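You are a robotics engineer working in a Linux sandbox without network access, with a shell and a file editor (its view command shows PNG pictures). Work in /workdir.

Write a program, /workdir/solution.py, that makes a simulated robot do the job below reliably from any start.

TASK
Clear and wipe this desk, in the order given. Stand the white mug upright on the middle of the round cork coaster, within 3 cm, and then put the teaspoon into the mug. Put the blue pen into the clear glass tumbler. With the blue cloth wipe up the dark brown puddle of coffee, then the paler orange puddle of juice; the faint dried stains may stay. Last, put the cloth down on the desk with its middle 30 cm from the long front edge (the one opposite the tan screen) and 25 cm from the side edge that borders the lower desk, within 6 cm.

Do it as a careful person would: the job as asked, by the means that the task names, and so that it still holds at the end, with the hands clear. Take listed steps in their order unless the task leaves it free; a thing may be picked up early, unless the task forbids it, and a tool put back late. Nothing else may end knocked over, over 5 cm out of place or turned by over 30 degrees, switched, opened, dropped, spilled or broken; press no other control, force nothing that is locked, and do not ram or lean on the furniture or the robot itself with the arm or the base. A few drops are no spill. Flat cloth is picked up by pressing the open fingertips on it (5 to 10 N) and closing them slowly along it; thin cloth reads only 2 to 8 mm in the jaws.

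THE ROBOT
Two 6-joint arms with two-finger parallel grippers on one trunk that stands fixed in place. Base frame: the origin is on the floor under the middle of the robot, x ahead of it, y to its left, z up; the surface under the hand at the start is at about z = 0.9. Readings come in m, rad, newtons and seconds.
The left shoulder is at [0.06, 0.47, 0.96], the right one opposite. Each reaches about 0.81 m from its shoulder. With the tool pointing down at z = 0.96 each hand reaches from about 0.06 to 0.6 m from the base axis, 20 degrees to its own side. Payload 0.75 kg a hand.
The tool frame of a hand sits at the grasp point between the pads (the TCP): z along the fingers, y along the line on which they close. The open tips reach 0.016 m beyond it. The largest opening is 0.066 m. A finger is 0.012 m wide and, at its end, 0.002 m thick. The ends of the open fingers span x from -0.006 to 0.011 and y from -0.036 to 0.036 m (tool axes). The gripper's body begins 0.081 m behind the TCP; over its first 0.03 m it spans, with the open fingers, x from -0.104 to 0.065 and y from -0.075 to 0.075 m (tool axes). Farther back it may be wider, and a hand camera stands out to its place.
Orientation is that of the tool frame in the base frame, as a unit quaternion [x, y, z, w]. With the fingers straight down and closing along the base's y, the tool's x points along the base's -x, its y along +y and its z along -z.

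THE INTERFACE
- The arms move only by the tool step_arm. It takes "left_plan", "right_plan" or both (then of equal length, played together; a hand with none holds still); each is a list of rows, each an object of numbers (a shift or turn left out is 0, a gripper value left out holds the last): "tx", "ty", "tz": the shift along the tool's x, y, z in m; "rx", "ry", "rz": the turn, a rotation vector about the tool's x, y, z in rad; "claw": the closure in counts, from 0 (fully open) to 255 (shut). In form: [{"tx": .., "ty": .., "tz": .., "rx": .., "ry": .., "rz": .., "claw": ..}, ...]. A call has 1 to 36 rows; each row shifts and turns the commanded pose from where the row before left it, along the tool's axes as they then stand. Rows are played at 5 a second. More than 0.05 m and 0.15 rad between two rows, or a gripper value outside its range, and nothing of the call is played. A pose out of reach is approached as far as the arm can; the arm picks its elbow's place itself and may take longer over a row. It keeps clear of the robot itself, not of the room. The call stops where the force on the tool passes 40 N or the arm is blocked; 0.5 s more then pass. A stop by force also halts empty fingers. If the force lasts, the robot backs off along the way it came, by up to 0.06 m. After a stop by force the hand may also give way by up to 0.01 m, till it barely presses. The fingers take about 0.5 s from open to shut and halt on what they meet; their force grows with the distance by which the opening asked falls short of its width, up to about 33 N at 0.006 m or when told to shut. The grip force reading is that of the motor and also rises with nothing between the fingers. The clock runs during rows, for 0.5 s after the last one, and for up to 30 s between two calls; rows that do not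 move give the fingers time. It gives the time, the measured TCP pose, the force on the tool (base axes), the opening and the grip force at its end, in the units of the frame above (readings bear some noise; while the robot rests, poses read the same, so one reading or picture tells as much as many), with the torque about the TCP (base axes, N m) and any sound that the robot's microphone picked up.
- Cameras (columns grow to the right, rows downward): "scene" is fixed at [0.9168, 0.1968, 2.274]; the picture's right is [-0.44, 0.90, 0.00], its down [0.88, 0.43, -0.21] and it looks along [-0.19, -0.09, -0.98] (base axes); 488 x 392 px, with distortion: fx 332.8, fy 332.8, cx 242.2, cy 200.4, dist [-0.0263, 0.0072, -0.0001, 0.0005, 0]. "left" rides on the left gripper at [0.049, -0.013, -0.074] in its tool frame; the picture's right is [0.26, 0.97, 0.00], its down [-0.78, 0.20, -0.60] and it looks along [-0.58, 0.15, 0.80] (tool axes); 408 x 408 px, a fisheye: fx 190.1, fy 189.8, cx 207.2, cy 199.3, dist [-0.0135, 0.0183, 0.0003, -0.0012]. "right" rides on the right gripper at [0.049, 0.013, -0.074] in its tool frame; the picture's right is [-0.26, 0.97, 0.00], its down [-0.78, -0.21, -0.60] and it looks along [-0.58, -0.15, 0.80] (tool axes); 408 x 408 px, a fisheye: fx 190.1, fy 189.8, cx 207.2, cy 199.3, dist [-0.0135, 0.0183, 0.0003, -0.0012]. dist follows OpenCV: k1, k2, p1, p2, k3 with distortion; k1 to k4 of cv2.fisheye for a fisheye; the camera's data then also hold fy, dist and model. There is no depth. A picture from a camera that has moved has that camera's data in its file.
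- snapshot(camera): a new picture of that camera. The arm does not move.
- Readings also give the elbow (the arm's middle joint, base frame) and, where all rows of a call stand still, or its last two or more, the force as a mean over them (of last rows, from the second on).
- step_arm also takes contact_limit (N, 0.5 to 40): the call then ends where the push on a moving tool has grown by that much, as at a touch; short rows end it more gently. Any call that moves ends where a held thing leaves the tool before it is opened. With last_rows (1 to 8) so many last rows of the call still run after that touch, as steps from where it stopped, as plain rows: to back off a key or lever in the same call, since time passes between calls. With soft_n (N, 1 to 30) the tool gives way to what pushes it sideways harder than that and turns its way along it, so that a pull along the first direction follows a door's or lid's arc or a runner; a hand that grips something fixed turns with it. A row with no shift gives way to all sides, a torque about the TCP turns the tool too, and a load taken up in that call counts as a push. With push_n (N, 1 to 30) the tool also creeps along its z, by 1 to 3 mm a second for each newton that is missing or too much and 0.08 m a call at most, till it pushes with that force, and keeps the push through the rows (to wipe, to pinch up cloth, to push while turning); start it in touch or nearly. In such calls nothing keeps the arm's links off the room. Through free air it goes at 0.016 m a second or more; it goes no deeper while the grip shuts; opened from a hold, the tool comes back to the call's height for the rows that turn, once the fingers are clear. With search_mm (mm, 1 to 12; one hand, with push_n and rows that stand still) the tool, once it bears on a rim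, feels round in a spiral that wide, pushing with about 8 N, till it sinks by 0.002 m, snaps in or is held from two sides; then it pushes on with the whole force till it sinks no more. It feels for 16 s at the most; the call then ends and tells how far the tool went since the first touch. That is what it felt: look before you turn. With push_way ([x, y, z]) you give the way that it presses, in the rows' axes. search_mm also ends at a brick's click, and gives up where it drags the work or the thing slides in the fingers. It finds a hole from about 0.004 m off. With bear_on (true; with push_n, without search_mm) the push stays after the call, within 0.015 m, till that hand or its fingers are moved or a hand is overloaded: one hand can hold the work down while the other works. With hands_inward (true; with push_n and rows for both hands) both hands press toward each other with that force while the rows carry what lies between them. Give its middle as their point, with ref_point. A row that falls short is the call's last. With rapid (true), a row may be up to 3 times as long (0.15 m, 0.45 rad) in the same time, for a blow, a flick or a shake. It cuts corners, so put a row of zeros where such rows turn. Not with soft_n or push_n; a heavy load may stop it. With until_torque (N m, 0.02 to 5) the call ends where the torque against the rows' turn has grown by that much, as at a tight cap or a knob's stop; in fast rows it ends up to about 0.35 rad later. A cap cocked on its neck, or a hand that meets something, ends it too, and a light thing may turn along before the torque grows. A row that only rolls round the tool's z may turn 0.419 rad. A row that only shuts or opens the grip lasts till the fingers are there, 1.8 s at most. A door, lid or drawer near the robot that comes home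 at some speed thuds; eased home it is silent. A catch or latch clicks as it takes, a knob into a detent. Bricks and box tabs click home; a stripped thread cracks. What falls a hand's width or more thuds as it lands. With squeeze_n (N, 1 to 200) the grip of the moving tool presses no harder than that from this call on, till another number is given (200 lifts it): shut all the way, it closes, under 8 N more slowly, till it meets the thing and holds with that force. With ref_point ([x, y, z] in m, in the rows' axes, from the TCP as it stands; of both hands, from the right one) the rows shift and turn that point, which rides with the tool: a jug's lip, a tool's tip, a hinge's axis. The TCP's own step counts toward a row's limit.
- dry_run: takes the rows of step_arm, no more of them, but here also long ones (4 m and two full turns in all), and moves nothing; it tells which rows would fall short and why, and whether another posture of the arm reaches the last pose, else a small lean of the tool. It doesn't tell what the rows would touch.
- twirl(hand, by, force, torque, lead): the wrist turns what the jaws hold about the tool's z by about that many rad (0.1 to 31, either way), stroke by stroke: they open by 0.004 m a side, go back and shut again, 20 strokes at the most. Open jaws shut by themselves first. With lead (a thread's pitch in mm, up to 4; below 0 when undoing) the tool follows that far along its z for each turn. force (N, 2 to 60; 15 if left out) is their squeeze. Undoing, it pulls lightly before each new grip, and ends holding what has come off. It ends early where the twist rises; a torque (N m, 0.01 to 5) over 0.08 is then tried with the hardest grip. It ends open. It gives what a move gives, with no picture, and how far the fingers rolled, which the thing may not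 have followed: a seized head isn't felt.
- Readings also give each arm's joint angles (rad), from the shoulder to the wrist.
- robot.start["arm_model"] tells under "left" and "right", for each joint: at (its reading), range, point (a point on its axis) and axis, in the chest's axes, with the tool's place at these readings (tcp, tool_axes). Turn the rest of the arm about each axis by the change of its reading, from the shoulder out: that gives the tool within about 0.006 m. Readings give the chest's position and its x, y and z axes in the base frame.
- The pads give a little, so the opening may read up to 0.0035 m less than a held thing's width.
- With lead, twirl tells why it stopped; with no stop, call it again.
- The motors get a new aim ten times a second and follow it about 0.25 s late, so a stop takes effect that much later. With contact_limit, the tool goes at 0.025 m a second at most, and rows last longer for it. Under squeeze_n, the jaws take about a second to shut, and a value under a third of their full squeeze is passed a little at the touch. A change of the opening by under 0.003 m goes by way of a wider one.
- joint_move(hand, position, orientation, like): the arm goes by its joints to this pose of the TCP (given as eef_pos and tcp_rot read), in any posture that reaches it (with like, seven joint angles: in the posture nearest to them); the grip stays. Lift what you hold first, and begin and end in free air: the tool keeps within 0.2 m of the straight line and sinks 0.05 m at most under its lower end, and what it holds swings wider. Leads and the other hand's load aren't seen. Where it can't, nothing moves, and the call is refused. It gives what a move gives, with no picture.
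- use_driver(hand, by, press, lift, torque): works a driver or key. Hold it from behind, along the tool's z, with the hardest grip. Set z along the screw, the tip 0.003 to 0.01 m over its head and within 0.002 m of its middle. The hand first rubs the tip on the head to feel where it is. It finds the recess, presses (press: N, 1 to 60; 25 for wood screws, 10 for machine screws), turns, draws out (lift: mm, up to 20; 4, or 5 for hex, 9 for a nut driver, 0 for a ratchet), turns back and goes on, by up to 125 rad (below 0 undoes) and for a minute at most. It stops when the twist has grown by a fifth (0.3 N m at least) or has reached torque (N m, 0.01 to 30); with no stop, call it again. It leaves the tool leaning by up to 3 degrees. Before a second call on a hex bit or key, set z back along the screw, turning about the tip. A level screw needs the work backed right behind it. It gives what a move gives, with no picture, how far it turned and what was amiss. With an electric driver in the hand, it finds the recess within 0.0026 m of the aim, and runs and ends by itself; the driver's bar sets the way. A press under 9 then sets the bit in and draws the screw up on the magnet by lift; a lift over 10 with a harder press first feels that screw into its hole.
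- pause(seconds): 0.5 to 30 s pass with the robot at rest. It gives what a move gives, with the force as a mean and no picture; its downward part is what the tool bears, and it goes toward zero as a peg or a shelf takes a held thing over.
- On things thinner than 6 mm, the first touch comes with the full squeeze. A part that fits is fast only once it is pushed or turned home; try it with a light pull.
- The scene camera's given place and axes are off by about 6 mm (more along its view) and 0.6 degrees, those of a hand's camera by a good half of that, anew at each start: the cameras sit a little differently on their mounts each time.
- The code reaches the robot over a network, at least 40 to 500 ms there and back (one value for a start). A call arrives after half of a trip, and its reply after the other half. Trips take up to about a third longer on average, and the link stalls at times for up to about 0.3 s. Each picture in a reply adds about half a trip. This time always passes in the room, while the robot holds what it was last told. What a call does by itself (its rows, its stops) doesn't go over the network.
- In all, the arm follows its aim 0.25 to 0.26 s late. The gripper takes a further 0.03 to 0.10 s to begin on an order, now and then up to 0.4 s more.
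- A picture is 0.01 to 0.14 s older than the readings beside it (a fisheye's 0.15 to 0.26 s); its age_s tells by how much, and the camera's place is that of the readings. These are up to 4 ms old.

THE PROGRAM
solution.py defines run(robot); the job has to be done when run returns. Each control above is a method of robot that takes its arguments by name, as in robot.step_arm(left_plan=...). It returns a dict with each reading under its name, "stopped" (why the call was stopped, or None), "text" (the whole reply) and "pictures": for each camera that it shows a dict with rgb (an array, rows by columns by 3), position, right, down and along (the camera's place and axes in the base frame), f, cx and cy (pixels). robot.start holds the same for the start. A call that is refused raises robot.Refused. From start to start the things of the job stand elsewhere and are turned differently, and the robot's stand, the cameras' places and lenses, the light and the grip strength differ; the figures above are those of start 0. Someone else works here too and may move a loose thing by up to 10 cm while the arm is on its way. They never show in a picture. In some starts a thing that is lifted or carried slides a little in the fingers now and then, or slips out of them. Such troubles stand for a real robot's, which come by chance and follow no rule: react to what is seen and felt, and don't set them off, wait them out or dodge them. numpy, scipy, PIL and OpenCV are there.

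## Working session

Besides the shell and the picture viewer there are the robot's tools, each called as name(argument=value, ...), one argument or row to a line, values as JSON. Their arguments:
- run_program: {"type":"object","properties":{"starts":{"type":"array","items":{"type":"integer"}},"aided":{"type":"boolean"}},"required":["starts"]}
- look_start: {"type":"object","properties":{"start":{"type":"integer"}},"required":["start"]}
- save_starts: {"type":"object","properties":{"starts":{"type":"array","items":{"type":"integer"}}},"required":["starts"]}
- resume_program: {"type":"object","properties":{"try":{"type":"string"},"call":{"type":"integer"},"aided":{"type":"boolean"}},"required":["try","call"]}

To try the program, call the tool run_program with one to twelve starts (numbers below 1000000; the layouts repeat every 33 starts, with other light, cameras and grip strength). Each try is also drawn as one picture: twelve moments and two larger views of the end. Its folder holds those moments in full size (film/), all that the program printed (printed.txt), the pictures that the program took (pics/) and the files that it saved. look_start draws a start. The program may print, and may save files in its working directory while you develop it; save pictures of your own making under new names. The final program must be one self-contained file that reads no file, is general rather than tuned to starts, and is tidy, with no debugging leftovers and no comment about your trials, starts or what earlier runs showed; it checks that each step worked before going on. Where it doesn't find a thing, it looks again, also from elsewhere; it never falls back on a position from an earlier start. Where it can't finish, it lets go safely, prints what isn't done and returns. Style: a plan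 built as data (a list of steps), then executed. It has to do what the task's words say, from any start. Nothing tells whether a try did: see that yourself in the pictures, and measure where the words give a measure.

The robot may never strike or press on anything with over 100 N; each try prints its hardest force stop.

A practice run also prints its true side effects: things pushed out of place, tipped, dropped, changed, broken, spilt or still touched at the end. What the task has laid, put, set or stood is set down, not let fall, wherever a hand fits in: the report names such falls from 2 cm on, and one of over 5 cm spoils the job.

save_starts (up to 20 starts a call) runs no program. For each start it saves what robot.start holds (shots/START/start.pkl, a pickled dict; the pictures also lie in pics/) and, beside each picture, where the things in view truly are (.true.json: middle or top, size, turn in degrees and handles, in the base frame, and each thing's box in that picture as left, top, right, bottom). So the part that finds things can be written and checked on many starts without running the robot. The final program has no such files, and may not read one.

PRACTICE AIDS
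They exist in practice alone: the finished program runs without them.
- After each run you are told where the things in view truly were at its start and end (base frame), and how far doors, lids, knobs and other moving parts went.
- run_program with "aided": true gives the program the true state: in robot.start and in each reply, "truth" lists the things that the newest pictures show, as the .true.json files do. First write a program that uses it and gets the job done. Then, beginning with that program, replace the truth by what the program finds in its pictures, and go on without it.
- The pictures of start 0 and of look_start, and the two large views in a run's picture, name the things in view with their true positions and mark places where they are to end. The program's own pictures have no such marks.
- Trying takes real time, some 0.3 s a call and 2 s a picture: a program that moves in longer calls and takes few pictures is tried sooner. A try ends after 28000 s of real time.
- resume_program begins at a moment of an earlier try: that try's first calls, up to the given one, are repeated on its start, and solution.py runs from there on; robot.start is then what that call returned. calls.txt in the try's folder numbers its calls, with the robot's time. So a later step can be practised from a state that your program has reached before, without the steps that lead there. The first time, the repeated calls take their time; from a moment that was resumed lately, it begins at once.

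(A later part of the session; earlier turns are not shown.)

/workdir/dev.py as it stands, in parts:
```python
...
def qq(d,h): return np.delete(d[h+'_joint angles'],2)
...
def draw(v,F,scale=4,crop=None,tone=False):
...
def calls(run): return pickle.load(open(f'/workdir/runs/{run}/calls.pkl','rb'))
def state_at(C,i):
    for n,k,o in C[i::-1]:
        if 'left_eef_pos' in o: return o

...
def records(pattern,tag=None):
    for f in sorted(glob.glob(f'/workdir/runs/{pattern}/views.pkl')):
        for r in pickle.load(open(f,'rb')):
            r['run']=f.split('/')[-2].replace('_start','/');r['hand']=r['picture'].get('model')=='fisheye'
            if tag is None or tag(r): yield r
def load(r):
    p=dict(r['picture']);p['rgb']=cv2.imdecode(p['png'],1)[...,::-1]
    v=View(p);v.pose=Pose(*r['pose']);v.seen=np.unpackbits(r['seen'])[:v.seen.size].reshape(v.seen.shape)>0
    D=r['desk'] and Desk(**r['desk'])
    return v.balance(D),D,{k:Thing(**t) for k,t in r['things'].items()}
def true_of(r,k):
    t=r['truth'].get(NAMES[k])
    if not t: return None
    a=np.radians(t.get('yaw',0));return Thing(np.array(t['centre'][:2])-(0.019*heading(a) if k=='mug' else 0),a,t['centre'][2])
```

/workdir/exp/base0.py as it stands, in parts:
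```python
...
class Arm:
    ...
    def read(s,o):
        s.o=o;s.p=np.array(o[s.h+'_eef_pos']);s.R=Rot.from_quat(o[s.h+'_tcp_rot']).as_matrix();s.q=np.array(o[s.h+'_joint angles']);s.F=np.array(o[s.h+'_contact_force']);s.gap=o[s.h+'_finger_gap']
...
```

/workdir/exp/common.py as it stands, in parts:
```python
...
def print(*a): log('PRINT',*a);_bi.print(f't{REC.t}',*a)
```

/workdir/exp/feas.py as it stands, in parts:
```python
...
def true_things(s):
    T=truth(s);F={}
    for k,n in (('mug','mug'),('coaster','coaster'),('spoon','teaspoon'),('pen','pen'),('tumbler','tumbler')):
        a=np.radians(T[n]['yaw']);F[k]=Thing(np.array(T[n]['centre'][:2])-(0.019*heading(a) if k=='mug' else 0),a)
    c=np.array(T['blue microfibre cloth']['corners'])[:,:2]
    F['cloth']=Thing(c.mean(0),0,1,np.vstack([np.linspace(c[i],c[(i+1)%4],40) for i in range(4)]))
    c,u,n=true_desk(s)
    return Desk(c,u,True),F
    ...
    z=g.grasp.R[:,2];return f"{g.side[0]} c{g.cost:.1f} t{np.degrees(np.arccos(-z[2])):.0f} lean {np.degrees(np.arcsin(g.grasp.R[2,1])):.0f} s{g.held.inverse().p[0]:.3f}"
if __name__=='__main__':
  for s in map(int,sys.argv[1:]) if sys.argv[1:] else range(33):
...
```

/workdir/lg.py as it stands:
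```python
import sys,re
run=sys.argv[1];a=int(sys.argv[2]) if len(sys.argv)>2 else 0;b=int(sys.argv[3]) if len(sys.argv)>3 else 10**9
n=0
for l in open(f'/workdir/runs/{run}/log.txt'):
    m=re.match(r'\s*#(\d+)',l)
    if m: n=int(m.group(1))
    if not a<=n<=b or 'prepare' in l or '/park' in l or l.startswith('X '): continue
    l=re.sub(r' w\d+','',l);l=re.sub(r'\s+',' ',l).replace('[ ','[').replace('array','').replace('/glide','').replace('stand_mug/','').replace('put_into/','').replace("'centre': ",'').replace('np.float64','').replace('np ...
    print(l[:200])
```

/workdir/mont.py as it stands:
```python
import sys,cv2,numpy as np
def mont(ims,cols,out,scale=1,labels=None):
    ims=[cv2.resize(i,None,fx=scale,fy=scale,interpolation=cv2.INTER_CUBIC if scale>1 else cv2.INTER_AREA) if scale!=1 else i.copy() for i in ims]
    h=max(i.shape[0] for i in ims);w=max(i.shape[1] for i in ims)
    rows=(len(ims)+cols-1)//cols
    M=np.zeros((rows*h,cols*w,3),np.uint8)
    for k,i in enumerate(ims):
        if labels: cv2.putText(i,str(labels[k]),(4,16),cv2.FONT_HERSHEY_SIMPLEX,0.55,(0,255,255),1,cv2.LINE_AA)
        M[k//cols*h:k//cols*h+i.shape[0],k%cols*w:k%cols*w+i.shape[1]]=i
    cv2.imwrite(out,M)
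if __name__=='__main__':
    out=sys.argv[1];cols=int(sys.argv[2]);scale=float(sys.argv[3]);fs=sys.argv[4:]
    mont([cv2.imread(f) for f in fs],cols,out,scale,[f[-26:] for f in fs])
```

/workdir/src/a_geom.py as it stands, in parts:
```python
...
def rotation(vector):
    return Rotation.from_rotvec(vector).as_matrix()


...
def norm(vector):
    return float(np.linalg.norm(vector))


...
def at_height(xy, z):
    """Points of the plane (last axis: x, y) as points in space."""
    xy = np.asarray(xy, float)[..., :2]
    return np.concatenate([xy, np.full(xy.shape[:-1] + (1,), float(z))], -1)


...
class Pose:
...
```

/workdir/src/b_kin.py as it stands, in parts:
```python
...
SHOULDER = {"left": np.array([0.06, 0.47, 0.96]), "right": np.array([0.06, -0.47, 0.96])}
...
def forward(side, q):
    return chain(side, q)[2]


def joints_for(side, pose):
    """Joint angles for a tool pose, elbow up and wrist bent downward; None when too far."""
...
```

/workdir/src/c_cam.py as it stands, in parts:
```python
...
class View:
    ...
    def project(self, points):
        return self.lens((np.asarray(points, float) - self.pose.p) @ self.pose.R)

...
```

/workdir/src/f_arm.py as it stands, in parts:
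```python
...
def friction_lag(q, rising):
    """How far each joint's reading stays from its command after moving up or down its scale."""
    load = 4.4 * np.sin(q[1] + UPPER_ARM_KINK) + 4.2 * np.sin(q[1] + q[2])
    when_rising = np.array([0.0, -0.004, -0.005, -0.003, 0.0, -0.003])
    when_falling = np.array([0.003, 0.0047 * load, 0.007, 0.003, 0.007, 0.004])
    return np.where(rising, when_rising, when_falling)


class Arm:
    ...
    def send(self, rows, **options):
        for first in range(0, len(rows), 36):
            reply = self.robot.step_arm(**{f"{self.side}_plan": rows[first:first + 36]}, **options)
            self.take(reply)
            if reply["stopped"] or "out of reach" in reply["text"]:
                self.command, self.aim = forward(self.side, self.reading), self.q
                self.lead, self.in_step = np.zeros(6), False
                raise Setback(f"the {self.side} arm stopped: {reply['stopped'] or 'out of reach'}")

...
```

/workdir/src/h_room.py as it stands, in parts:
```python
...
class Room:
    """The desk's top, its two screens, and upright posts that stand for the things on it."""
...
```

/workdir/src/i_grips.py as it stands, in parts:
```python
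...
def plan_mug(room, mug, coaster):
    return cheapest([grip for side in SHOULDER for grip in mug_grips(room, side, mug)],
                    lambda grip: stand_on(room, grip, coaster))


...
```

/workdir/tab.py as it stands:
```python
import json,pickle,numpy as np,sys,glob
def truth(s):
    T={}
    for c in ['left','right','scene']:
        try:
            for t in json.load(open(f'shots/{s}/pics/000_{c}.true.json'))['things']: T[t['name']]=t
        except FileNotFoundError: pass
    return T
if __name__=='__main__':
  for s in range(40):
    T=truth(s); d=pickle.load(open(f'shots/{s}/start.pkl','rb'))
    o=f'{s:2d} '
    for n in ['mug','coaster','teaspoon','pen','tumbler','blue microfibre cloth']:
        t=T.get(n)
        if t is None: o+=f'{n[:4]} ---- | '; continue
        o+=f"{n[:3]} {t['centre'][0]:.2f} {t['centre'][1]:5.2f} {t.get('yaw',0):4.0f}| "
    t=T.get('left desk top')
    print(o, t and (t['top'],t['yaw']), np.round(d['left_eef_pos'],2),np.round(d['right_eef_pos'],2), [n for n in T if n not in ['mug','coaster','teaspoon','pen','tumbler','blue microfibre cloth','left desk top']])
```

```bash
cd /workdir && cat > exp/t.py <<'EOF'
exec(open('/workdir/dev.py').read())
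ims=[];lab=[];last={}
for r in records('013_*',lambda r:not r['hand'] and 'survey' in r['tag']):
    m,c=true_of(r,'mug'),true_of(r,'coaster')
    if m is None or c is None or r['load']: continue
    if norm(m.xy-c.xy)>0.05: continue
    if last.get(r['run'],0)>=2: continue
    last[r['run']]=last.get(r['run'],0)+1
    v,D,F=load(r)
    ims.append(draw(v,{},5,(at_height(c.xy,0.93),24)));lab.append(f"{r['run']} {((m.xy-c.xy)*1e3).round()}")
    t=np.clip(v.tone[...,1]*400+128,0,255).astype(np.uint8);u=v.project(at_height(c.xy,0.93)).astype(int)
    ims.append(cv2.cvtColor(cv2.resize(t[u[1]-24:u[1]+24,u[0]-24:u[0]+24],None,fx=5,fy=5,interpolation=cv2.INTER_CUBIC),cv2.COLOR_GRAY2BGR));lab.append('')
mont(ims,6,'v/a.png',1,lab)
EOF
python exp/t.py
```

```text
(no output)
```

View /workdir/v/a.png

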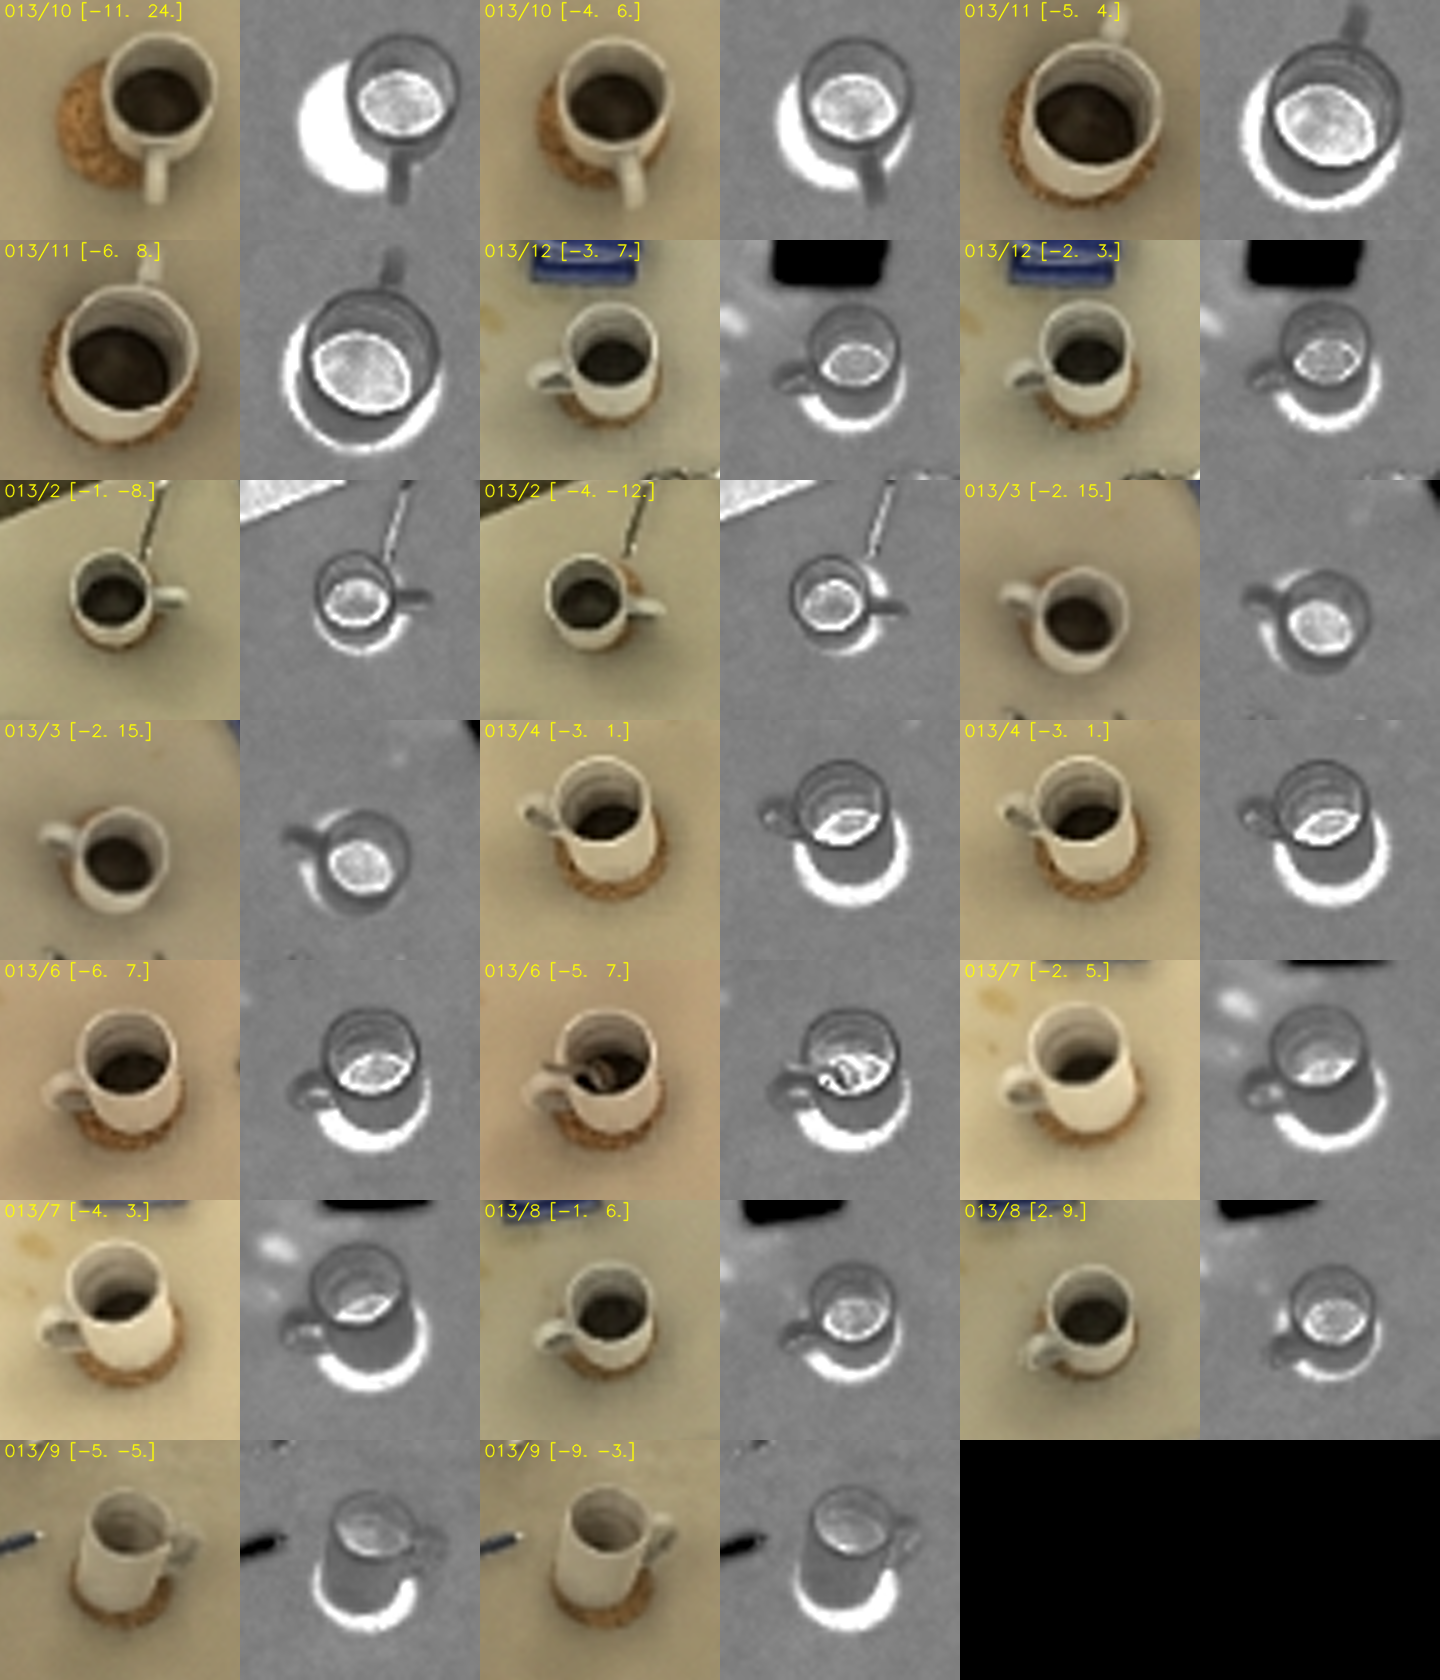

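```bash
cd /workdir && ls runs; cat exp/e7.py; head -c 5000 runs/014_start*/log.txt | cut -c1-170 | head -70
```

```text
003_start0
004_start0
004_start1
004_start27
007_start0
008_start0
009_start0
010_start0
011_start0
012_start0
012_start1
012_start27
013_start10
013_start11
013_start12
013_start2
013_start24
013_start3
013_start4
013_start5
013_start6
013_start7
013_start8
013_start9
014_start10
014_start13
014_start14
014_start21
014_start5
def run(robot):
    arm=Arm(robot,'left');arm.fall_in_step()
    def Q(q2,lift=0.0):
        q1=1.05-0.5*q2-lift
        return np.array([0.3,q1,q2,0,2.4-q1-q2,0])
    def go(path,sp,tag):
        try: arm.follow(path,sp);r='ok'
        except Setback as e: r='STOP';arm.fall_in_step()
        log('R',tag,r,arm.q[1:3].round(2),round(norm(arm.force)),arm.pose.p.round(2));return r
    log(arm.pose.p)
    mid=np.array([0.3,-0.3,1.2,0,1.5,0])
    if Arm.__dict__ and forward('left',Q(0.4)).p[2]<0.98: log('low')
    up=0.22
    go(np.linspace(arm.q,mid,10),0.2,'mid');go(np.linspace(mid,Q(1.0,up),10),0.2,'in')
    for n,sp in ((4,None),(8,None),(16,None),(32,None)):
        for a,b in ((1.0,0.4),(0.4,1.0)):
            path=np.linspace(Q(a,up),Q(b,up),20)
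            P=[forward('left',q) for q in path];eff=sum(max(norm(y.p-x.p),0.33*norm(turn_of(x.R.T@y.R))) for x,y in zip(P,P[1:]))
            rows=[]
            for q in np.linspace(Q(a,up),Q(b,up),n+1)[1:]:
                arm.rising=np.array([1,b<a,b>a,1,b<a,1],bool)
                rows+=arm.rows_to(forward('left',q-friction_lag(q,arm.rising)))
            try: arm.send(rows);r='ok'
            except Setback: r='STOP';arm.fall_in_step()
            log('R',n,'out' if b<a else 'in',r,arm.q[1:3].round(2),round(norm(arm.force)))
            if r!='ok':
                T=forward('left',Q(b,up))
                o=robot.joint_move(hand='left',position=T.p.tolist(),orientation=Rotation.from_matrix(T.R).as_quat().tolist(),like=np.insert(Q(b,up),2,0).tolist());arm.take(o);log('R   jm',o['stopped'],arm.q[1:3].round(2));arm.fall_in_step()
    for q2 in (0.85,0.7,0.6,0.5,0.4,0.33,0.4,0.5,0.6,0.7,0.85,1.0):
        go(np.linspace(arm.aim,Q(q2,up),5),0.02,f'step{q2}')
    for q2 in (0.35,1.0,0.35,1.0):
        T=forward('left',Q(q2,up));t=REC.t
        o=robot.joint_move(hand='left',position=T.p.tolist(),orientation=Rotation.from_matrix(T.R).as_quat().tolist(),like=np.insert(Q(q2,up),2,0).tolist());arm.take(o);log('R jm',q2,o['stopped'],arm.q[1:3].round(2),round(REC.t-t,1))
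==> runs/014_start10/log.txt <==
[0.3002 0.4699 1.1569]
  #2 t3.4 w5 go left p [0.384 0.371 1.296] err [ 1  1 -7] F [ -8.4   4.9 -15.9] gap 0.066
R mid ok [-0.3   1.23] 19 [0.38 0.37 1.3 ]
  #3 t6.1 w9 go left p [0.614 0.293 1.14 ] err [ 0 -6 -8] F [-20.9   6.8 -11.9] gap 0.066
R in ok [0.35 0.99] 25 [0.61 0.29 1.14]
R 4 out ok [0.63 0.42] 30
R 4 in ok [0.35 1.  ] 28
R 8 out ok [0.64 0.42] 31
R 8 in ok [0.34 1.  ] 28
R 16 out ok [0.65 0.39] 28
R 16 in ok [0.35 1.  ] 29
R 32 out ok [0.64 0.41] 30
R 32 in ok [0.34 1.01] 28
  #12 t38.4 w63 go left p [0.626 0.292 1.154] err [ 0 -2 -4] F [-24.4   8.5 -15.4] gap 0.066
R step0.85 ok [0.41 0.86] 30 [0.63 0.29 1.15]
  #13 t40.5 w67 go left p [0.638 0.291 1.166] err [ 1 -1  0] F [-26.9   7.8 -17.4] gap 0.066
R step0.7 ok [0.48 0.69] 33 [0.64 0.29 1.17]
  #14 t42.3 w69 go left p [0.642 0.291 1.168] err [ 0  1 -2] F [-28.    7.8 -18.5] gap 0.066
R step0.6 ok [0.52 0.62] 34 [0.64 0.29 1.17]
  #15 t43.6 w72 go left p [0.646 0.29  1.169] err [ 0  1 -3] F [-12.3   3.   -6.8] gap 0.066
R step0.5 ok [0.58 0.5 ] 14 [0.65 0.29 1.17]
  #16 t45.4 w74 go left p [0.65  0.289 1.175] err [1 2 1] F [-23.4   6.5 -14.9] gap 0.066
R step0.4 ok [0.63 0.39] 28 [0.65 0.29 1.18]
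  #17 t46.4 w76 go left p [0.652 0.289 1.175] err [1 2 0] F [-15.1   4.8  -9.3] gap 0.066
R step0.33 ok [0.68 0.29] 18 [0.65 0.29 1.18]
  #18 t47.3 w77 go left p [0.654 0.287 1.162] err [  5  -1 -12] F [26.  -7.9 11.9] gap 0.066
R step0.4 ok [0.66 0.39] 30 [0.65 0.29 1.16]
  #19 t49.4 w81 go left p [0.649 0.289 1.166] err [ 2  0 -6] F [31.1 -8.6 16.5] gap 0.066
R step0.5 ok [0.59 0.49] 36 [0.65 0.29 1.17]
  #20 t51.1 w83 go left p [0.642 0.291 1.167] err [ 0  1 -2] F [32.3 -9.  17.6] gap 0.066
R step0.6 ok [0.52 0.61] 38 [0.64 0.29 1.17]
  #21 t52.8 w86 go left p [0.637 0.291 1.163] err [ 0  0 -2] F [30.  -9.4 16.7] gap 0.066
R step0.7 ok [0.48 0.72] 36 [0.64 0.29 1.16]
  #22 t54.7 w90 go left p [0.628 0.295 1.159] err [1 1 1] F [27.7 -8.2 13.6] gap 0.066
R step0.85 ok [0.41 0.83] 32 [0.63 0.3  1.16]
  #23 t56.8 w92 go left p [0.615 0.299 1.148] err [0 1 0] F [24.7 -7.4 12.4] gap 0.066
R step1.0 ok [0.33 1.  ] 29 [0.61 0.3  1.15]
R jm 0.35 None [0.65 0.4 ] 1.7
R jm 1.0 None [0.37 1.  ] 1.6
R jm 0.35 None [0.65 0.39] 1.6
R jm 1.0 None [0.37 1.  ] 1.7
END   #27 t63.4 w102

==> runs/014_start13/log.txt <==
[0.3003 0.4699 1.1781]
  #2 t3.2 w5 go left p [0.385 0.371 1.298] err [ 2  1 -5] F [ -9.    4.4 -15.3] gap 0.066
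R mid ok [-0.3   1.21] 18 [0.38 0.37 1.3 ]
  #3 t5.8 w9 go left p [0.614 0.296 1.145] err [ 0 -3 -4] F [-22.3   5.8 -11.7] gap 0.066
R in ok [0.34 1.  ] 26 [0.61 0.3  1.14]
R 4 out ok [0.66 0.37] 20
R 4 in ok [0.35 1.  ] 29
R 8 out ok [0.64 0.39] 19
R 8 in ok [0.34 1.01] 29
R 16 out ok [0.63 0.43] 33
R 16 in ok [0.34 1.  ] 29
R 32 out ok [0.65 0.39] 29
R 32 in ok [0.35 1.  ] 29
  #12 t37.0 w61 go left p [0.627 0.294 1.156] err [ 0 -1 -2] F [-25.    7.8 -15.9] gap 0.066
R step0.85 ok [0.4  0.86] 31 [0.63 0.29 1.16]
  #13 t38.8 w63 go left p [0.637 0.291 1.165] err [ 0 -1  0] F [-27.1   9.4 -18.2] gap 0.066
R step0.7 ok [0.48 0.7 ] 34 [0.64 0.29 1.17]
  #14 t40.4 w66 go left p [0.642 0.288 1.17 ] err [-1 -2  0] F [-28.1   9.5 -18.8] gap 0.066
R step0.6 ok [0.53 0.6 ] 35 [0.64 0.29 1.17]
  #15 t41.4 w68 go left p [0.647 0.288 1.171] err [ 0  0 -1] F [-28.7   8.7 -19. ] gap 0.066
R step0.5 ok [0.58 0.49] 36 [0.65 0.29 1.17]
  #16 t42.4 w70 go left p [0.65  0.288 1.179] err [0 0 4] F [-19.6   4.7 -11. ] gap 0.066
R step0.4 ok [0.62 0.41] 23 [0.65 0.29 1.18]
  #17 t43.3 w72 go left p [0.651 0.287 1.176] err [0 0 0] F [ 3.9 -1.8  5.7] gap 0.066
R step0.33 ok [0.67 0.32] 7 [0.65 0.29 1.18]
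```

```bash
cd /workdir && cat > exp/t.py <<'EOF'
exec(open('/workdir/exp/feas.py').read().split("if __name__")[0])
for s in range(33):
    D,F=true_things(s);o=f'{s:2d} '
    for k in ('mug','coaster','spoon','pen','tumbler','cloth'):
        o+=f" {k} "+'/'.join(f'{norm(F[k].xy-SHOULDER[h][:2]):.2f}' for h in SHOULDER)
    g=plan_mug(Room(D,F,('mug',)),F['mug'],F['coaster'])
    print(o,'|',g.side[0],f"t{np.degrees(np.arccos(-g.grasp.R[2,2])):.0f} q2 {joints_for(g.side,g.grasp)[2]:.2f}>{joints_for(g.side,g.delivery[0])[2]:.2f},{joints_for(g.side,g.delivery[1])[2]:.2f}")
EOF
python exp/t.py
```

```text
 0  mug 0.64/0.49 coaster 0.79/0.66 spoon 0.58/0.63 pen 0.63/0.76 tumbler 0.64/0.84 cloth 0.85/0.35 | r t40 q2 1.84>0.87,0.95
 1  mug 0.62/0.50 coaster 0.76/0.58 spoon 0.63/0.63 pen 0.71/0.80 tumbler 0.57/0.78 cloth 0.85/0.35 | r t28 q2 1.58>1.14,1.21
 2  mug 0.60/0.64 coaster 0.78/0.74 spoon 0.62/0.74 pen 0.67/0.84 tumbler 0.70/0.96 cloth 0.82/0.45 | r t50 q2 0.86>0.39,0.56
 3  mug 0.66/0.47 coaster 0.84/0.57 spoon 0.68/0.58 pen 0.75/0.64 tumbler 0.73/0.81 cloth 0.92/0.33 | r t15 q2 1.56>0.93,1.03
 4  mug 0.72/0.46 coaster 0.87/0.61 spoon 0.68/0.60 pen 0.58/0.68 tumbler 0.64/0.86 cloth 0.87/0.30 | r t28 q2 1.80>0.95,1.03
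 5  mug 0.62/0.60 coaster 0.84/0.73 spoon 0.66/0.75 pen 0.66/0.84 tumbler 0.65/0.99 cloth 0.82/0.45 | r t50 q2 1.37>0.50,0.63
 6  mug 0.59/0.51 coaster 0.76/0.63 spoon 0.59/0.62 pen 0.58/0.77 tumbler 0.74/0.90 cloth 0.85/0.35 | r t28 q2 1.59>0.83,0.92
 7  mug 0.74/0.43 coaster 0.89/0.55 spoon 0.72/0.61 pen 0.66/0.80 tumbler 0.72/0.78 cloth 0.92/0.33 | r t15 q2 1.70>1.09,1.17
 8  mug 0.60/0.49 coaster 0.80/0.57 spoon 0.59/0.62 pen 0.72/0.71 tumbler 0.63/0.87 cloth 0.85/0.35 | r t15 q2 1.44>0.93,1.02
 9  mug 0.36/1.08 coaster 0.43/1.27 spoon 0.27/0.99 pen 0.30/1.18 tumbler 0.40/1.32 cloth 0.55/1.13 | l t0 q2 1.78>1.47,1.54
10  mug 0.73/0.50 coaster 0.76/0.69 spoon 0.59/0.57 pen 0.57/0.73 tumbler 0.71/0.84 cloth 0.85/0.35 | r t50 q2 1.81>0.91,0.98
11  mug 0.59/0.54 coaster 0.73/0.56 spoon 0.58/0.66 pen 0.62/0.74 tumbler 0.72/0.82 cloth 0.85/0.35 | r t15 q2 1.19>0.97,1.06
12  mug 0.60/0.51 coaster 0.80/0.53 spoon 0.71/0.63 pen 0.64/0.73 tumbler 0.70/0.85 cloth 0.85/0.35 | r t0 q2 1.15>0.98,1.07
13  mug 0.75/0.54 coaster 0.76/0.71 spoon 0.62/0.55 pen 0.60/0.71 tumbler 0.73/0.87 cloth 0.85/0.35 | r t50 q2 1.65>0.74,0.82
14  mug 0.71/0.61 coaster 0.85/0.68 spoon 0.62/0.68 pen 0.66/0.84 tumbler 0.69/0.93 cloth 0.82/0.45 | r t40 q2 1.34>0.76,0.85
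15  mug 0.62/0.55 coaster 0.86/0.59 spoon 0.59/0.69 pen 0.71/0.74 tumbler 0.66/0.86 cloth 0.85/0.35 | r t28 q2 1.28>1.05,1.13
16  mug 0.73/0.51 coaster 0.81/0.68 spoon 0.58/0.54 pen 0.60/0.73 tumbler 0.66/0.87 cloth 0.85/0.35 | r t40 q2 1.81>0.73,0.83
17  mug 0.59/0.55 coaster 0.76/0.58 spoon 0.64/0.69 pen 0.59/0.75 tumbler 0.66/0.84 cloth 0.85/0.35 | r t28 q2 1.35>1.14,1.21
18  mug 0.57/0.61 coaster 0.82/0.58 spoon 0.62/0.68 pen 0.65/0.76 tumbler 0.70/0.93 cloth 0.83/0.40 | r t28 q2 1.03>1.16,1.24
19  mug 0.59/0.52 coaster 0.81/0.59 spoon 0.63/0.62 pen 0.66/0.75 tumbler 0.72/0.84 cloth 0.85/0.35 | r t28 q2 1.56>1.10,1.17
20  mug 0.70/0.51 coaster 0.81/0.72 spoon 0.60/0.62 pen 0.63/0.66 tumbler 0.65/0.81 cloth 0.85/0.35 | r t50 q2 1.75>0.64,0.74
21  mug 0.62/0.60 coaster 0.84/0.72 spoon 0.59/0.73 pen 0.65/0.83 tumbler 0.67/0.99 cloth 0.82/0.45 | r t50 q2 1.39>0.57,0.68
22  mug 0.58/0.56 coaster 0.79/0.62 spoon 0.60/0.62 pen 0.59/0.70 tumbler 0.73/0.78 cloth 0.85/0.35 | r t28 q2 1.28>0.89,0.98
23  mug 0.61/0.55 coaster 0.79/0.56 spoon 0.60/0.62 pen 0.69/0.80 tumbler 0.63/0.89 cloth 0.85/0.35 | r t15 q2 1.09>1.02,1.10
24  mug 0.98/0.35 coaster 0.99/0.55 spoon 0.71/0.38 pen 0.83/0.45 tumbler 0.76/0.50 cloth 1.18/0.50 | r t15 q2 2.05>1.01,1.09
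25  mug 0.58/0.59 coaster 0.83/0.68 spoon 0.58/0.68 pen 0.73/0.85 tumbler 0.63/0.91 cloth 0.82/0.45 | r t40 q2 1.38>0.75,0.85
26  mug 0.71/0.44 coaster 0.85/0.54 spoon 0.68/0.55 pen 0.70/0.62 tumbler 0.70/0.82 cloth 0.92/0.33 | r t15 q2 1.65>1.13,1.21
27  mug 0.67/0.50 coaster 0.75/0.69 spoon 0.61/0.64 pen 0.62/0.75 tumbler 0.63/0.87 cloth 0.85/0.35 | r t50 q2 1.86>0.97,1.03
28  mug 0.65/0.55 coaster 0.80/0.53 spoon 0.68/0.65 pen 0.72/0.70 tumbler 0.69/0.90 cloth 0.85/0.35 | r t15 q2 1.08>1.16,1.23
29  mug 0.61/0.52 coaster 0.82/0.54 spoon 0.59/0.63 pen 0.65/0.74 tumbler 0.73/0.89 cloth 0.85/0.35 | r t15 q2 1.22>1.08,1.17
30  mug 0.65/0.46 coaster 0.87/0.61 spoon 0.69/0.55 pen 0.66/0.78 tumbler 0.73/0.74 cloth 0.92/0.33 | r t28 q2 1.78>0.98,1.06
31  mug 0.63/0.49 coaster 0.82/0.59 spoon 0.60/0.61 pen 0.68/0.82 tumbler 0.60/0.80 cloth 0.85/0.35 | r t28 q2 1.64>1.08,1.16
32  mug 0.69/0.43 coaster 0.84/0.50 spoon 0.63/0.59 pen 0.65/0.67 tumbler 0.58/0.80 cloth 0.87/0.30 | r t0 q2 1.47>1.11,1.19
```

```bash
cd /workdir && cat > exp/t.py <<'EOF'
exec(open('/workdir/dev.py').read())
for f in sorted(glob.glob('runs/013_*/calls.pkl')):
    C=pickle.load(open(f,'rb'))
    for i,(n,k,o) in enumerate(C):
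        if n=='step_arm':
            h='left' if 'left_plan' in k else 'right'
            p=state_at(C,i-1);F=np.array(o[h+'_contact_force'])
            if o.get('stopped') or norm(F)>36:
                print(f[5:-10],i,h[0],len(k[h+'_plan']),qq(p,h)[1:3].round(2),qq(o,h)[1:3].round(2),'gap',o[h+'_finger_gap'],'z',o[h+'_eef_pos'][2],F.round(),round(norm(F)),(o.get('stopped') or '')[:110])
EOF
python exp/t.py | head -70
```

```text
013_start10 58 r 3 [0.77 0.76] [0.71 0.91] gap 0.0073 z 1.0083 [26. 25. -0.] 36 
013_start10 76 r 6 [0.79 0.74] [0.83 0.58] gap 0.0095 z 1.0121 [-27. -22. -12.] 37 
013_start10 77 r 29 [0.83 0.58] [0.79 0.7 ] gap 0.0059 z 0.995 [-22. -18.  -7.] 29 stopped in row 3 (right hand): the force on the tool passed its limit at 40 N (the readings are from after the
013_start10 81 r 2 [0.85 0.53] [0.84 0.58] gap 0.0057 z 1.0082 [-27. -22. -11.] 37 stopped in row 2 (right hand): the force on the tool passed its limit at 40 N (the readings are from after the
013_start10 84 r 3 [0.91 0.41] [0.9  0.48] gap 0.006 z 0.995 [-27. -22.  -9.] 36 stopped in row 3 (right hand): the force on the tool passed its limit at 40 N (the readings are from after the
013_start10 86 r 4 [0.91 0.48] [0.86 0.56] gap 0.0057 z 0.9986 [-28. -23. -12.] 38 stopped in row 4 (right hand): the force on the tool passed its limit at 40 N (the readings are from after the
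013_start10 89 r 7 [0.96 0.31] [0.96 0.37] gap 0.0059 z 0.9951 [-20. -15.  -4.] 25 stopped in row 4 (right hand): the force on the tool passed its limit at 40 N (the readings are from after the
013_start5 39 r 15 [0.48 1.3 ] [0.92 0.52] gap 0.0082 z 1.0002 [-31. -16.  -8.] 36 
013_start5 44 r 15 [0.92 0.5 ] [0.89 0.55] gap 0.0082 z 1.0148 [-32. -17. -10.] 38 stopped in row 2 (right hand): the force on the tool passed its limit at 40 N (the readings are from after the
013_start9 106 l 36 [0.12 1.57] [0.11 1.25] gap 0.0 z 1.1132 [-3. -4.  0.] 5 stopped in row 8 (left hand): the held thing left the tool; the commanded pose is now the measured one
```

```bash
cd /workdir && python lg.py 013_start10 33 72 | cut -c1-190 | head -75
```

```text
 #33 t70.7 reach_for/travel right p [0.415 -0.12 1.046] err [1 0 2] F [0.6 -1. 6. ] gap 0.0401 
 GLANCE scene ['mug'] {'mug': (([2, 0]), (0.43), -0.87)} true [3 -1] 
 GLANCE hand ['mug'] {'mug': (([-1, -1]), (0.78), -2.27)} true [3 -1] 
 #36 t73.8 stand_mug right p [0.434 -0.113 0.99 ] err [-1 1 5] F [0.4 3.1 9.1] gap 0.0401 
 #37 t76.5 take right grip (0.0, 4) p [0.435 -0.114 0.988] gap 0.0098 
 #38 t78.4 take right p [0.435 -0.114 1.005] err [-1 0 -15] F [1.1 1.2 -12.4] gap 0.0068 
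 held mug off [9 9 -8] {[0.464, -0.155, 0.959], 'yaw': -45.0, 'tilt': 11, 'foot_top_z': [0.903, 1.014]} 
 #39 t81.5 bring_to/carry right p [0.577 -0.02 1.006] err [0 0 -10] F [-23.7 -18.3 -8.6] gap 0.0067 
 held mug off [4 12 -9] {[0.624, -0.041, 0.959], 'yaw': -13.0, 'tilt': 12, 'foot_top_z': [0.904, 1.015]} 
 #40 t82.6 bring_to/settle right p [0.578 -0.02 1.006] err [1 -1 -10] F [25.8 21.7 -0.5] gap 0.0067 
 held mug off [4 11 -8] {[0.624, -0.042, 0.959], 'yaw': -13.0, 'tilt': 12, 'foot_top_z': [0.903, 1.014]} 
 #41 t83.7 bring_to/settle right p [0.577 -0.021 1.007] err [1 -1 -9] F [23.6 19.3 -1.7] gap 0.0065 
 held mug off [5 11 -9] {[0.624, -0.043, 0.96], 'yaw': -13.0, 'tilt': 12, 'foot_top_z': [0.905, 1.015]} 
 GLANCE scene ['coaster'] {} true [5 0] 
 GLANCE hand ['coaster'] {'coaster': (([3, 1]), (0.46), 0.0)} true [5 0] 
 #44 t85.5 lower right p [0.577 -0.022 1.006] err [1 -2 3] F [24.4 21.3 1.3] gap 0.0065 
 held mug off [4 11 -9] {[0.624, -0.043, 0.959], 'yaw': -13.0, 'tilt': 12, 'foot_top_z': [0.904, 1.014]} 
 #45 t87.7 lower/touch right p [0.577 -0.018 1. ] err [1 2 8] F [2. 3.1 9.2] gap 0.0053 
 held mug off [9 10 0] {[0.63, -0.04, 0.961], 'yaw': -11.0, 'tilt': 13, 'foot_top_z': [0.9, 1.022]} 
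 #46 t88.6 lower/touch right p [0.577 -0.016 0.999] err [1 3 12] F [11.9 12.9 15.1] gap 0.0053 
 held mug off [10 9 1] {[0.631, -0.039, 0.962], 'yaw': -11.0, 'tilt': 13, 'foot_top_z': [0.9, 1.024]} 
 #47 t90.7 let_go right grip (0.04, 4) p [0.577 -0.018 0.993] gap 0.0398 
 #48 t92.8 let_go/withdraw right p [0.559 -0.036 1.055] err [-1 -1 4] F [20.7 17.9 2.6] gap 0.0398 
 #49 t94.7 let_go/withdraw right p [0.54 -0.053 1.108] err [-3 0 4] F [-1.5 -0.1 -8.4] gap 0.0398 
MAP mug [-4 1](0.61) coaster [-5 0](0.48) spoon [-6 1](0.63) pen [-5 -12](0.56) tumbler [-4 -2](0.92) cloth [-8 2](1.00) coffee @[0.188 0.109] juice @[0.06 0.06] 
PLAN mug right cost 0.54 tilt 50 [0.76 0.76 0.87 -0.19 0.65 0.25] -> [0.72 0.69 0.99 -0.15 0.59 0.2 ] 
 #52 t103.8 reach_for/travel right p [0.565 -0.019 1.059] err [2 -3 8] F [-17. -18.8 -6.5] gap 0.0398 
 GLANCE scene ['mug'] {'mug': (([2, 0]), (0.44), 0.09)} true [4 -1] 
 GLANCE hand ['mug'] {} true [4 -1] 
 #55 t106.9 stand_mug right p [0.584 -0.002 0.994] err [2 0 3] F [-18.6 -19.8 -2.7] gap 0.0398 
 #56 t109.5 take right grip (0.0, 4) p [0.585 -0. 0.995] gap 0.0097 
 #57 t111.4 take right p [0.582 -0.002 1.019] err [0 0 -8] F [-3.7 -4.1 -11.9] gap 0.0073 
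 held mug off [4 7 -5] {[0.624, -0.026, 0.975], 'yaw': 10.0, 'tilt': 5, 'foot_top_z': [0.922, 1.029]} 
 #58 t112.7 bring_to/carry right p [0.584 -0.023 1.004] err [-2 5 -12] F [26.2 25.3 -0.4] gap 0.0073 
 held mug off [4 6 -3] {[0.626, -0.047, 0.962], 'yaw': 10.0, 'tilt': 5, 'foot_top_z': [0.909, 1.015]} 
 #59 t113.8 bring_to/settle right p [0.586 -0.027 1.009] err [0 1 -7] F [25. 24.1 0. ] gap 0.0073 
 held mug off [4 7 -4] {[0.628, -0.05, 0.967], 'yaw': 10.0, 'tilt': 5, 'foot_top_z': [0.913, 1.021]} 
 #60 t114.7 bring_to/settle right p [0.586 -0.027 1.011] err [-1 1 -6] F [25.8 24.4 -0.1] gap 0.0073 
 held mug off [4 7 -5] {[0.628, -0.05, 0.967], 'yaw': 10.0, 'tilt': 6, 'foot_top_z': [0.913, 1.022]} 
 GLANCE scene ['coaster'] {} true [2 6] 
 GLANCE hand ['coaster'] {'coaster': (([0, 6]), (0.56), 0.0)} true [2 6] 
 #63 t116.4 lower right p [0.585 -0.027 1.001] err [-2 0 -3] F [23.9 22.9 0.2] gap 0.0073 
 held mug off [4 6 -4] {[0.627, -0.051, 0.958], 'yaw': 10.0, 'tilt': 6, 'foot_top_z': [0.904, 1.012]} 
 #64 t118.1 lower/touch right p [0.588 -0.027 0.999] err [1 1 7] F [8.2 8.6 12.6] gap 0.0073 
 held mug off [3 7 -3] {[0.63, -0.05, 0.958], 'yaw': 10.0, 'tilt': 6, 'foot_top_z': [0.903, 1.013]} 
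 #65 t119.0 lower/touch right p [0.588 -0.027 0.998] err [2 1 11] F [11.4 12.2 16.3] gap 0.0073 
 held mug off [3 7 -2] {[0.631, -0.049, 0.958], 'yaw': 10.0, 'tilt': 7, 'foot_top_z': [0.903, 1.013]} 
 #66 t121.2 let_go right grip (0.04, 4) p [0.587 -0.027 0.992] gap 0.0402 
 #67 t123.2 let_go/withdraw right p [0.567 -0.042 1.058] err [-2 -1 7] F [20.1 18.2 3.6] gap 0.0398 
 #68 t125.2 let_go/withdraw right p [0.548 -0.056 1.112] err [0 -1 5] F [1.2 -0.1 -8.4] gap 0.0398 
MAP mug [-5 1](0.60) coaster [-461 -172](0.21) spoon [-3 -2](0.64) pen [-5 -12](0.56) tumbler [-4 -2](0.93) cloth [-8 2](1.00) coffee @[0.188 0.109] juice @[0.06 0.06] 
PLAN mug right cost 0.78 tilt 40 [0.67 0.8 0.73 0.16 0.93 -0.25] -> [1.31 -0.78 2.59 0.09 0.64 -0.14] 
 #71 t134.0 reach_for/travel right p [0.569 -0.042 1.046] err [3 -2 -3] F [-22.9 -19. -8.2] gap 0.0398 
 GLANCE scene ['mug'] {'mug': (([3, 1]), (0.43), 0.35)} true [5 -1] 
 GLANCE hand ['mug'] {} true [5 -1] 
```

```bash
cd /workdir && cat > exp/lagfit.py <<'EOF'
exec(open('/workdir/dev.py').read())
def replay(f):
    C=pickle.load(open(f,'rb'));cmd={};out=[];dirs={}
    for i,(n,k,o) in enumerate(C):
        if n=='joint_move':
            cmd[k['hand']]=Pose(np.array(k['position']),Rotation.from_quat(k['orientation']).as_matrix());dirs[k['hand']]=np.zeros(6)
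        if n=='step_arm':
            h='left' if 'left_plan' in k else 'right'
            if cmd.get(h) is None: continue
            for r in k[h+'_plan']:
                cmd[h]=cmd[h]@Pose(np.array([r.get(a,0.) for a in('tx','ty','tz')]),rotation([r.get(a,0.) for a in('rx','ry','rz')]))
            if o.get('stopped') or 'out of reach' in o['text']: cmd[h]=None;continue
            qc=joints_for(h,cmd[h]);q=qq(o,h);q0=qq(state_at(C,i-1),h)
            T={t['name']:t for t in o.get('truth') or []}
            held='mug' in T and o[h+'_finger_gap']<0.015 and norm(np.array(T['mug']['centre'])-o[h+'_eef_pos'])<0.08
            air=held and T['mug'].get('foot_top_z',[0])[0]>0.909
            if qc is None: continue
            z=lambda q:forward(h,q).p[2]
            Jz=np.array([(z(q+1e-5*e)-z(q))/1e-5 for e in np.eye(6)])
            out.append(dict(h=h,q=q,dq=q-q0,lag=q-qc,held=held,air=air,Jz=Jz,z=o[h+'_eef_pos'][2],run=f[5:-10],i=i))
    return out
if __name__=='__main__':
  R=[r for f in sorted(glob.glob(f'runs/{sys.argv[1]}/calls.pkl')) for r in replay(f)]
  for j in range(6):
    for sgn in (1,-1):
        o=f'j{j} {sgn:+d}'
        for nm,sel in (('free',lambda r:not r['held'] and r['z']>1.03),('mug',lambda r:r['air'])):
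            S=[r for r in R if sel(r) and r['dq'][j]*sgn>0.02]
            if len(S)<2: continue
            res=np.array([r['lag'][j]-friction_lag(r['q'],np.full(6,sgn>0))[j] for r in S]);Jz=np.array([r['Jz'][j] for r in S])
            o+=f' | {nm} n{len(S)} res {np.median(res):.4f} sd {res.std():.4f} Jz {np.median(Jz):.2f} per-Jz {np.median(res/-Jz) if j in(1,2,4) else 0:.4f}'
        print(o)
EOF
python exp/lagfit.py '013_*'
```

```text
j0 +1 | free n176 res -0.0029 sd 0.0038 Jz 0.00 per-Jz 0.0000 | mug n21 res -0.0040 sd 0.0050 Jz 0.00 per-Jz 0.0000
j0 -1 | free n152 res 0.0005 sd 0.0054 Jz 0.00 per-Jz 0.0000 | mug n26 res 0.0004 sd 0.0025 Jz 0.00 per-Jz 0.0000
j1 +1 | free n179 res 0.0068 sd 0.0056 Jz -0.47 per-Jz 0.0161 | mug n31 res 0.0167 sd 0.0058 Jz -0.55 per-Jz 0.0305
j1 -1 | free n197 res 0.0079 sd 0.0051 Jz -0.23 per-Jz 0.0289 | mug n24 res 0.0115 sd 0.0153 Jz -0.27 per-Jz 0.0477
j2 +1 | free n156 res 0.0039 sd 0.0042 Jz -0.30 per-Jz 0.0115 | mug n56 res 0.0061 sd 0.0072 Jz -0.34 per-Jz 0.0189
j2 -1 | free n227 res 0.0074 sd 0.0077 Jz -0.32 per-Jz 0.0221 | mug n69 res 0.0088 sd 0.0074 Jz -0.34 per-Jz 0.0260
j3 +1 | free n129 res -0.0027 sd 0.0048 Jz 0.04 per-Jz 0.0000 | mug n16 res 0.0024 sd 0.0037 Jz 0.02 per-Jz 0.0000
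j3 -1 | free n146 res -0.0003 sd 0.0050 Jz -0.01 per-Jz 0.0000 | mug n18 res 0.0009 sd 0.0051 Jz 0.00 per-Jz 0.0000
j4 +1 | free n236 res -0.0029 sd 0.0046 Jz -0.04 per-Jz -0.0429 | mug n67 res -0.0007 sd 0.0059 Jz -0.04 per-Jz 0.0085
j4 -1 | free n151 res -0.0024 sd 0.0040 Jz -0.06 per-Jz -0.0329 | mug n58 res -0.0024 sd 0.0073 Jz -0.04 per-Jz 0.0166
j5 +1 | free n175 res 0.0002 sd 0.0046 Jz 0.00 per-Jz 0.0000 | mug n36 res 0.0011 sd 0.0059 Jz 0.00 per-Jz 0.0000
j5 -1 | free n150 res -0.0017 sd 0.0052 Jz 0.00 per-Jz 0.0000 | mug n26 res -0.0018 sd 0.0039 Jz 0.00 per-Jz 0.0000
```

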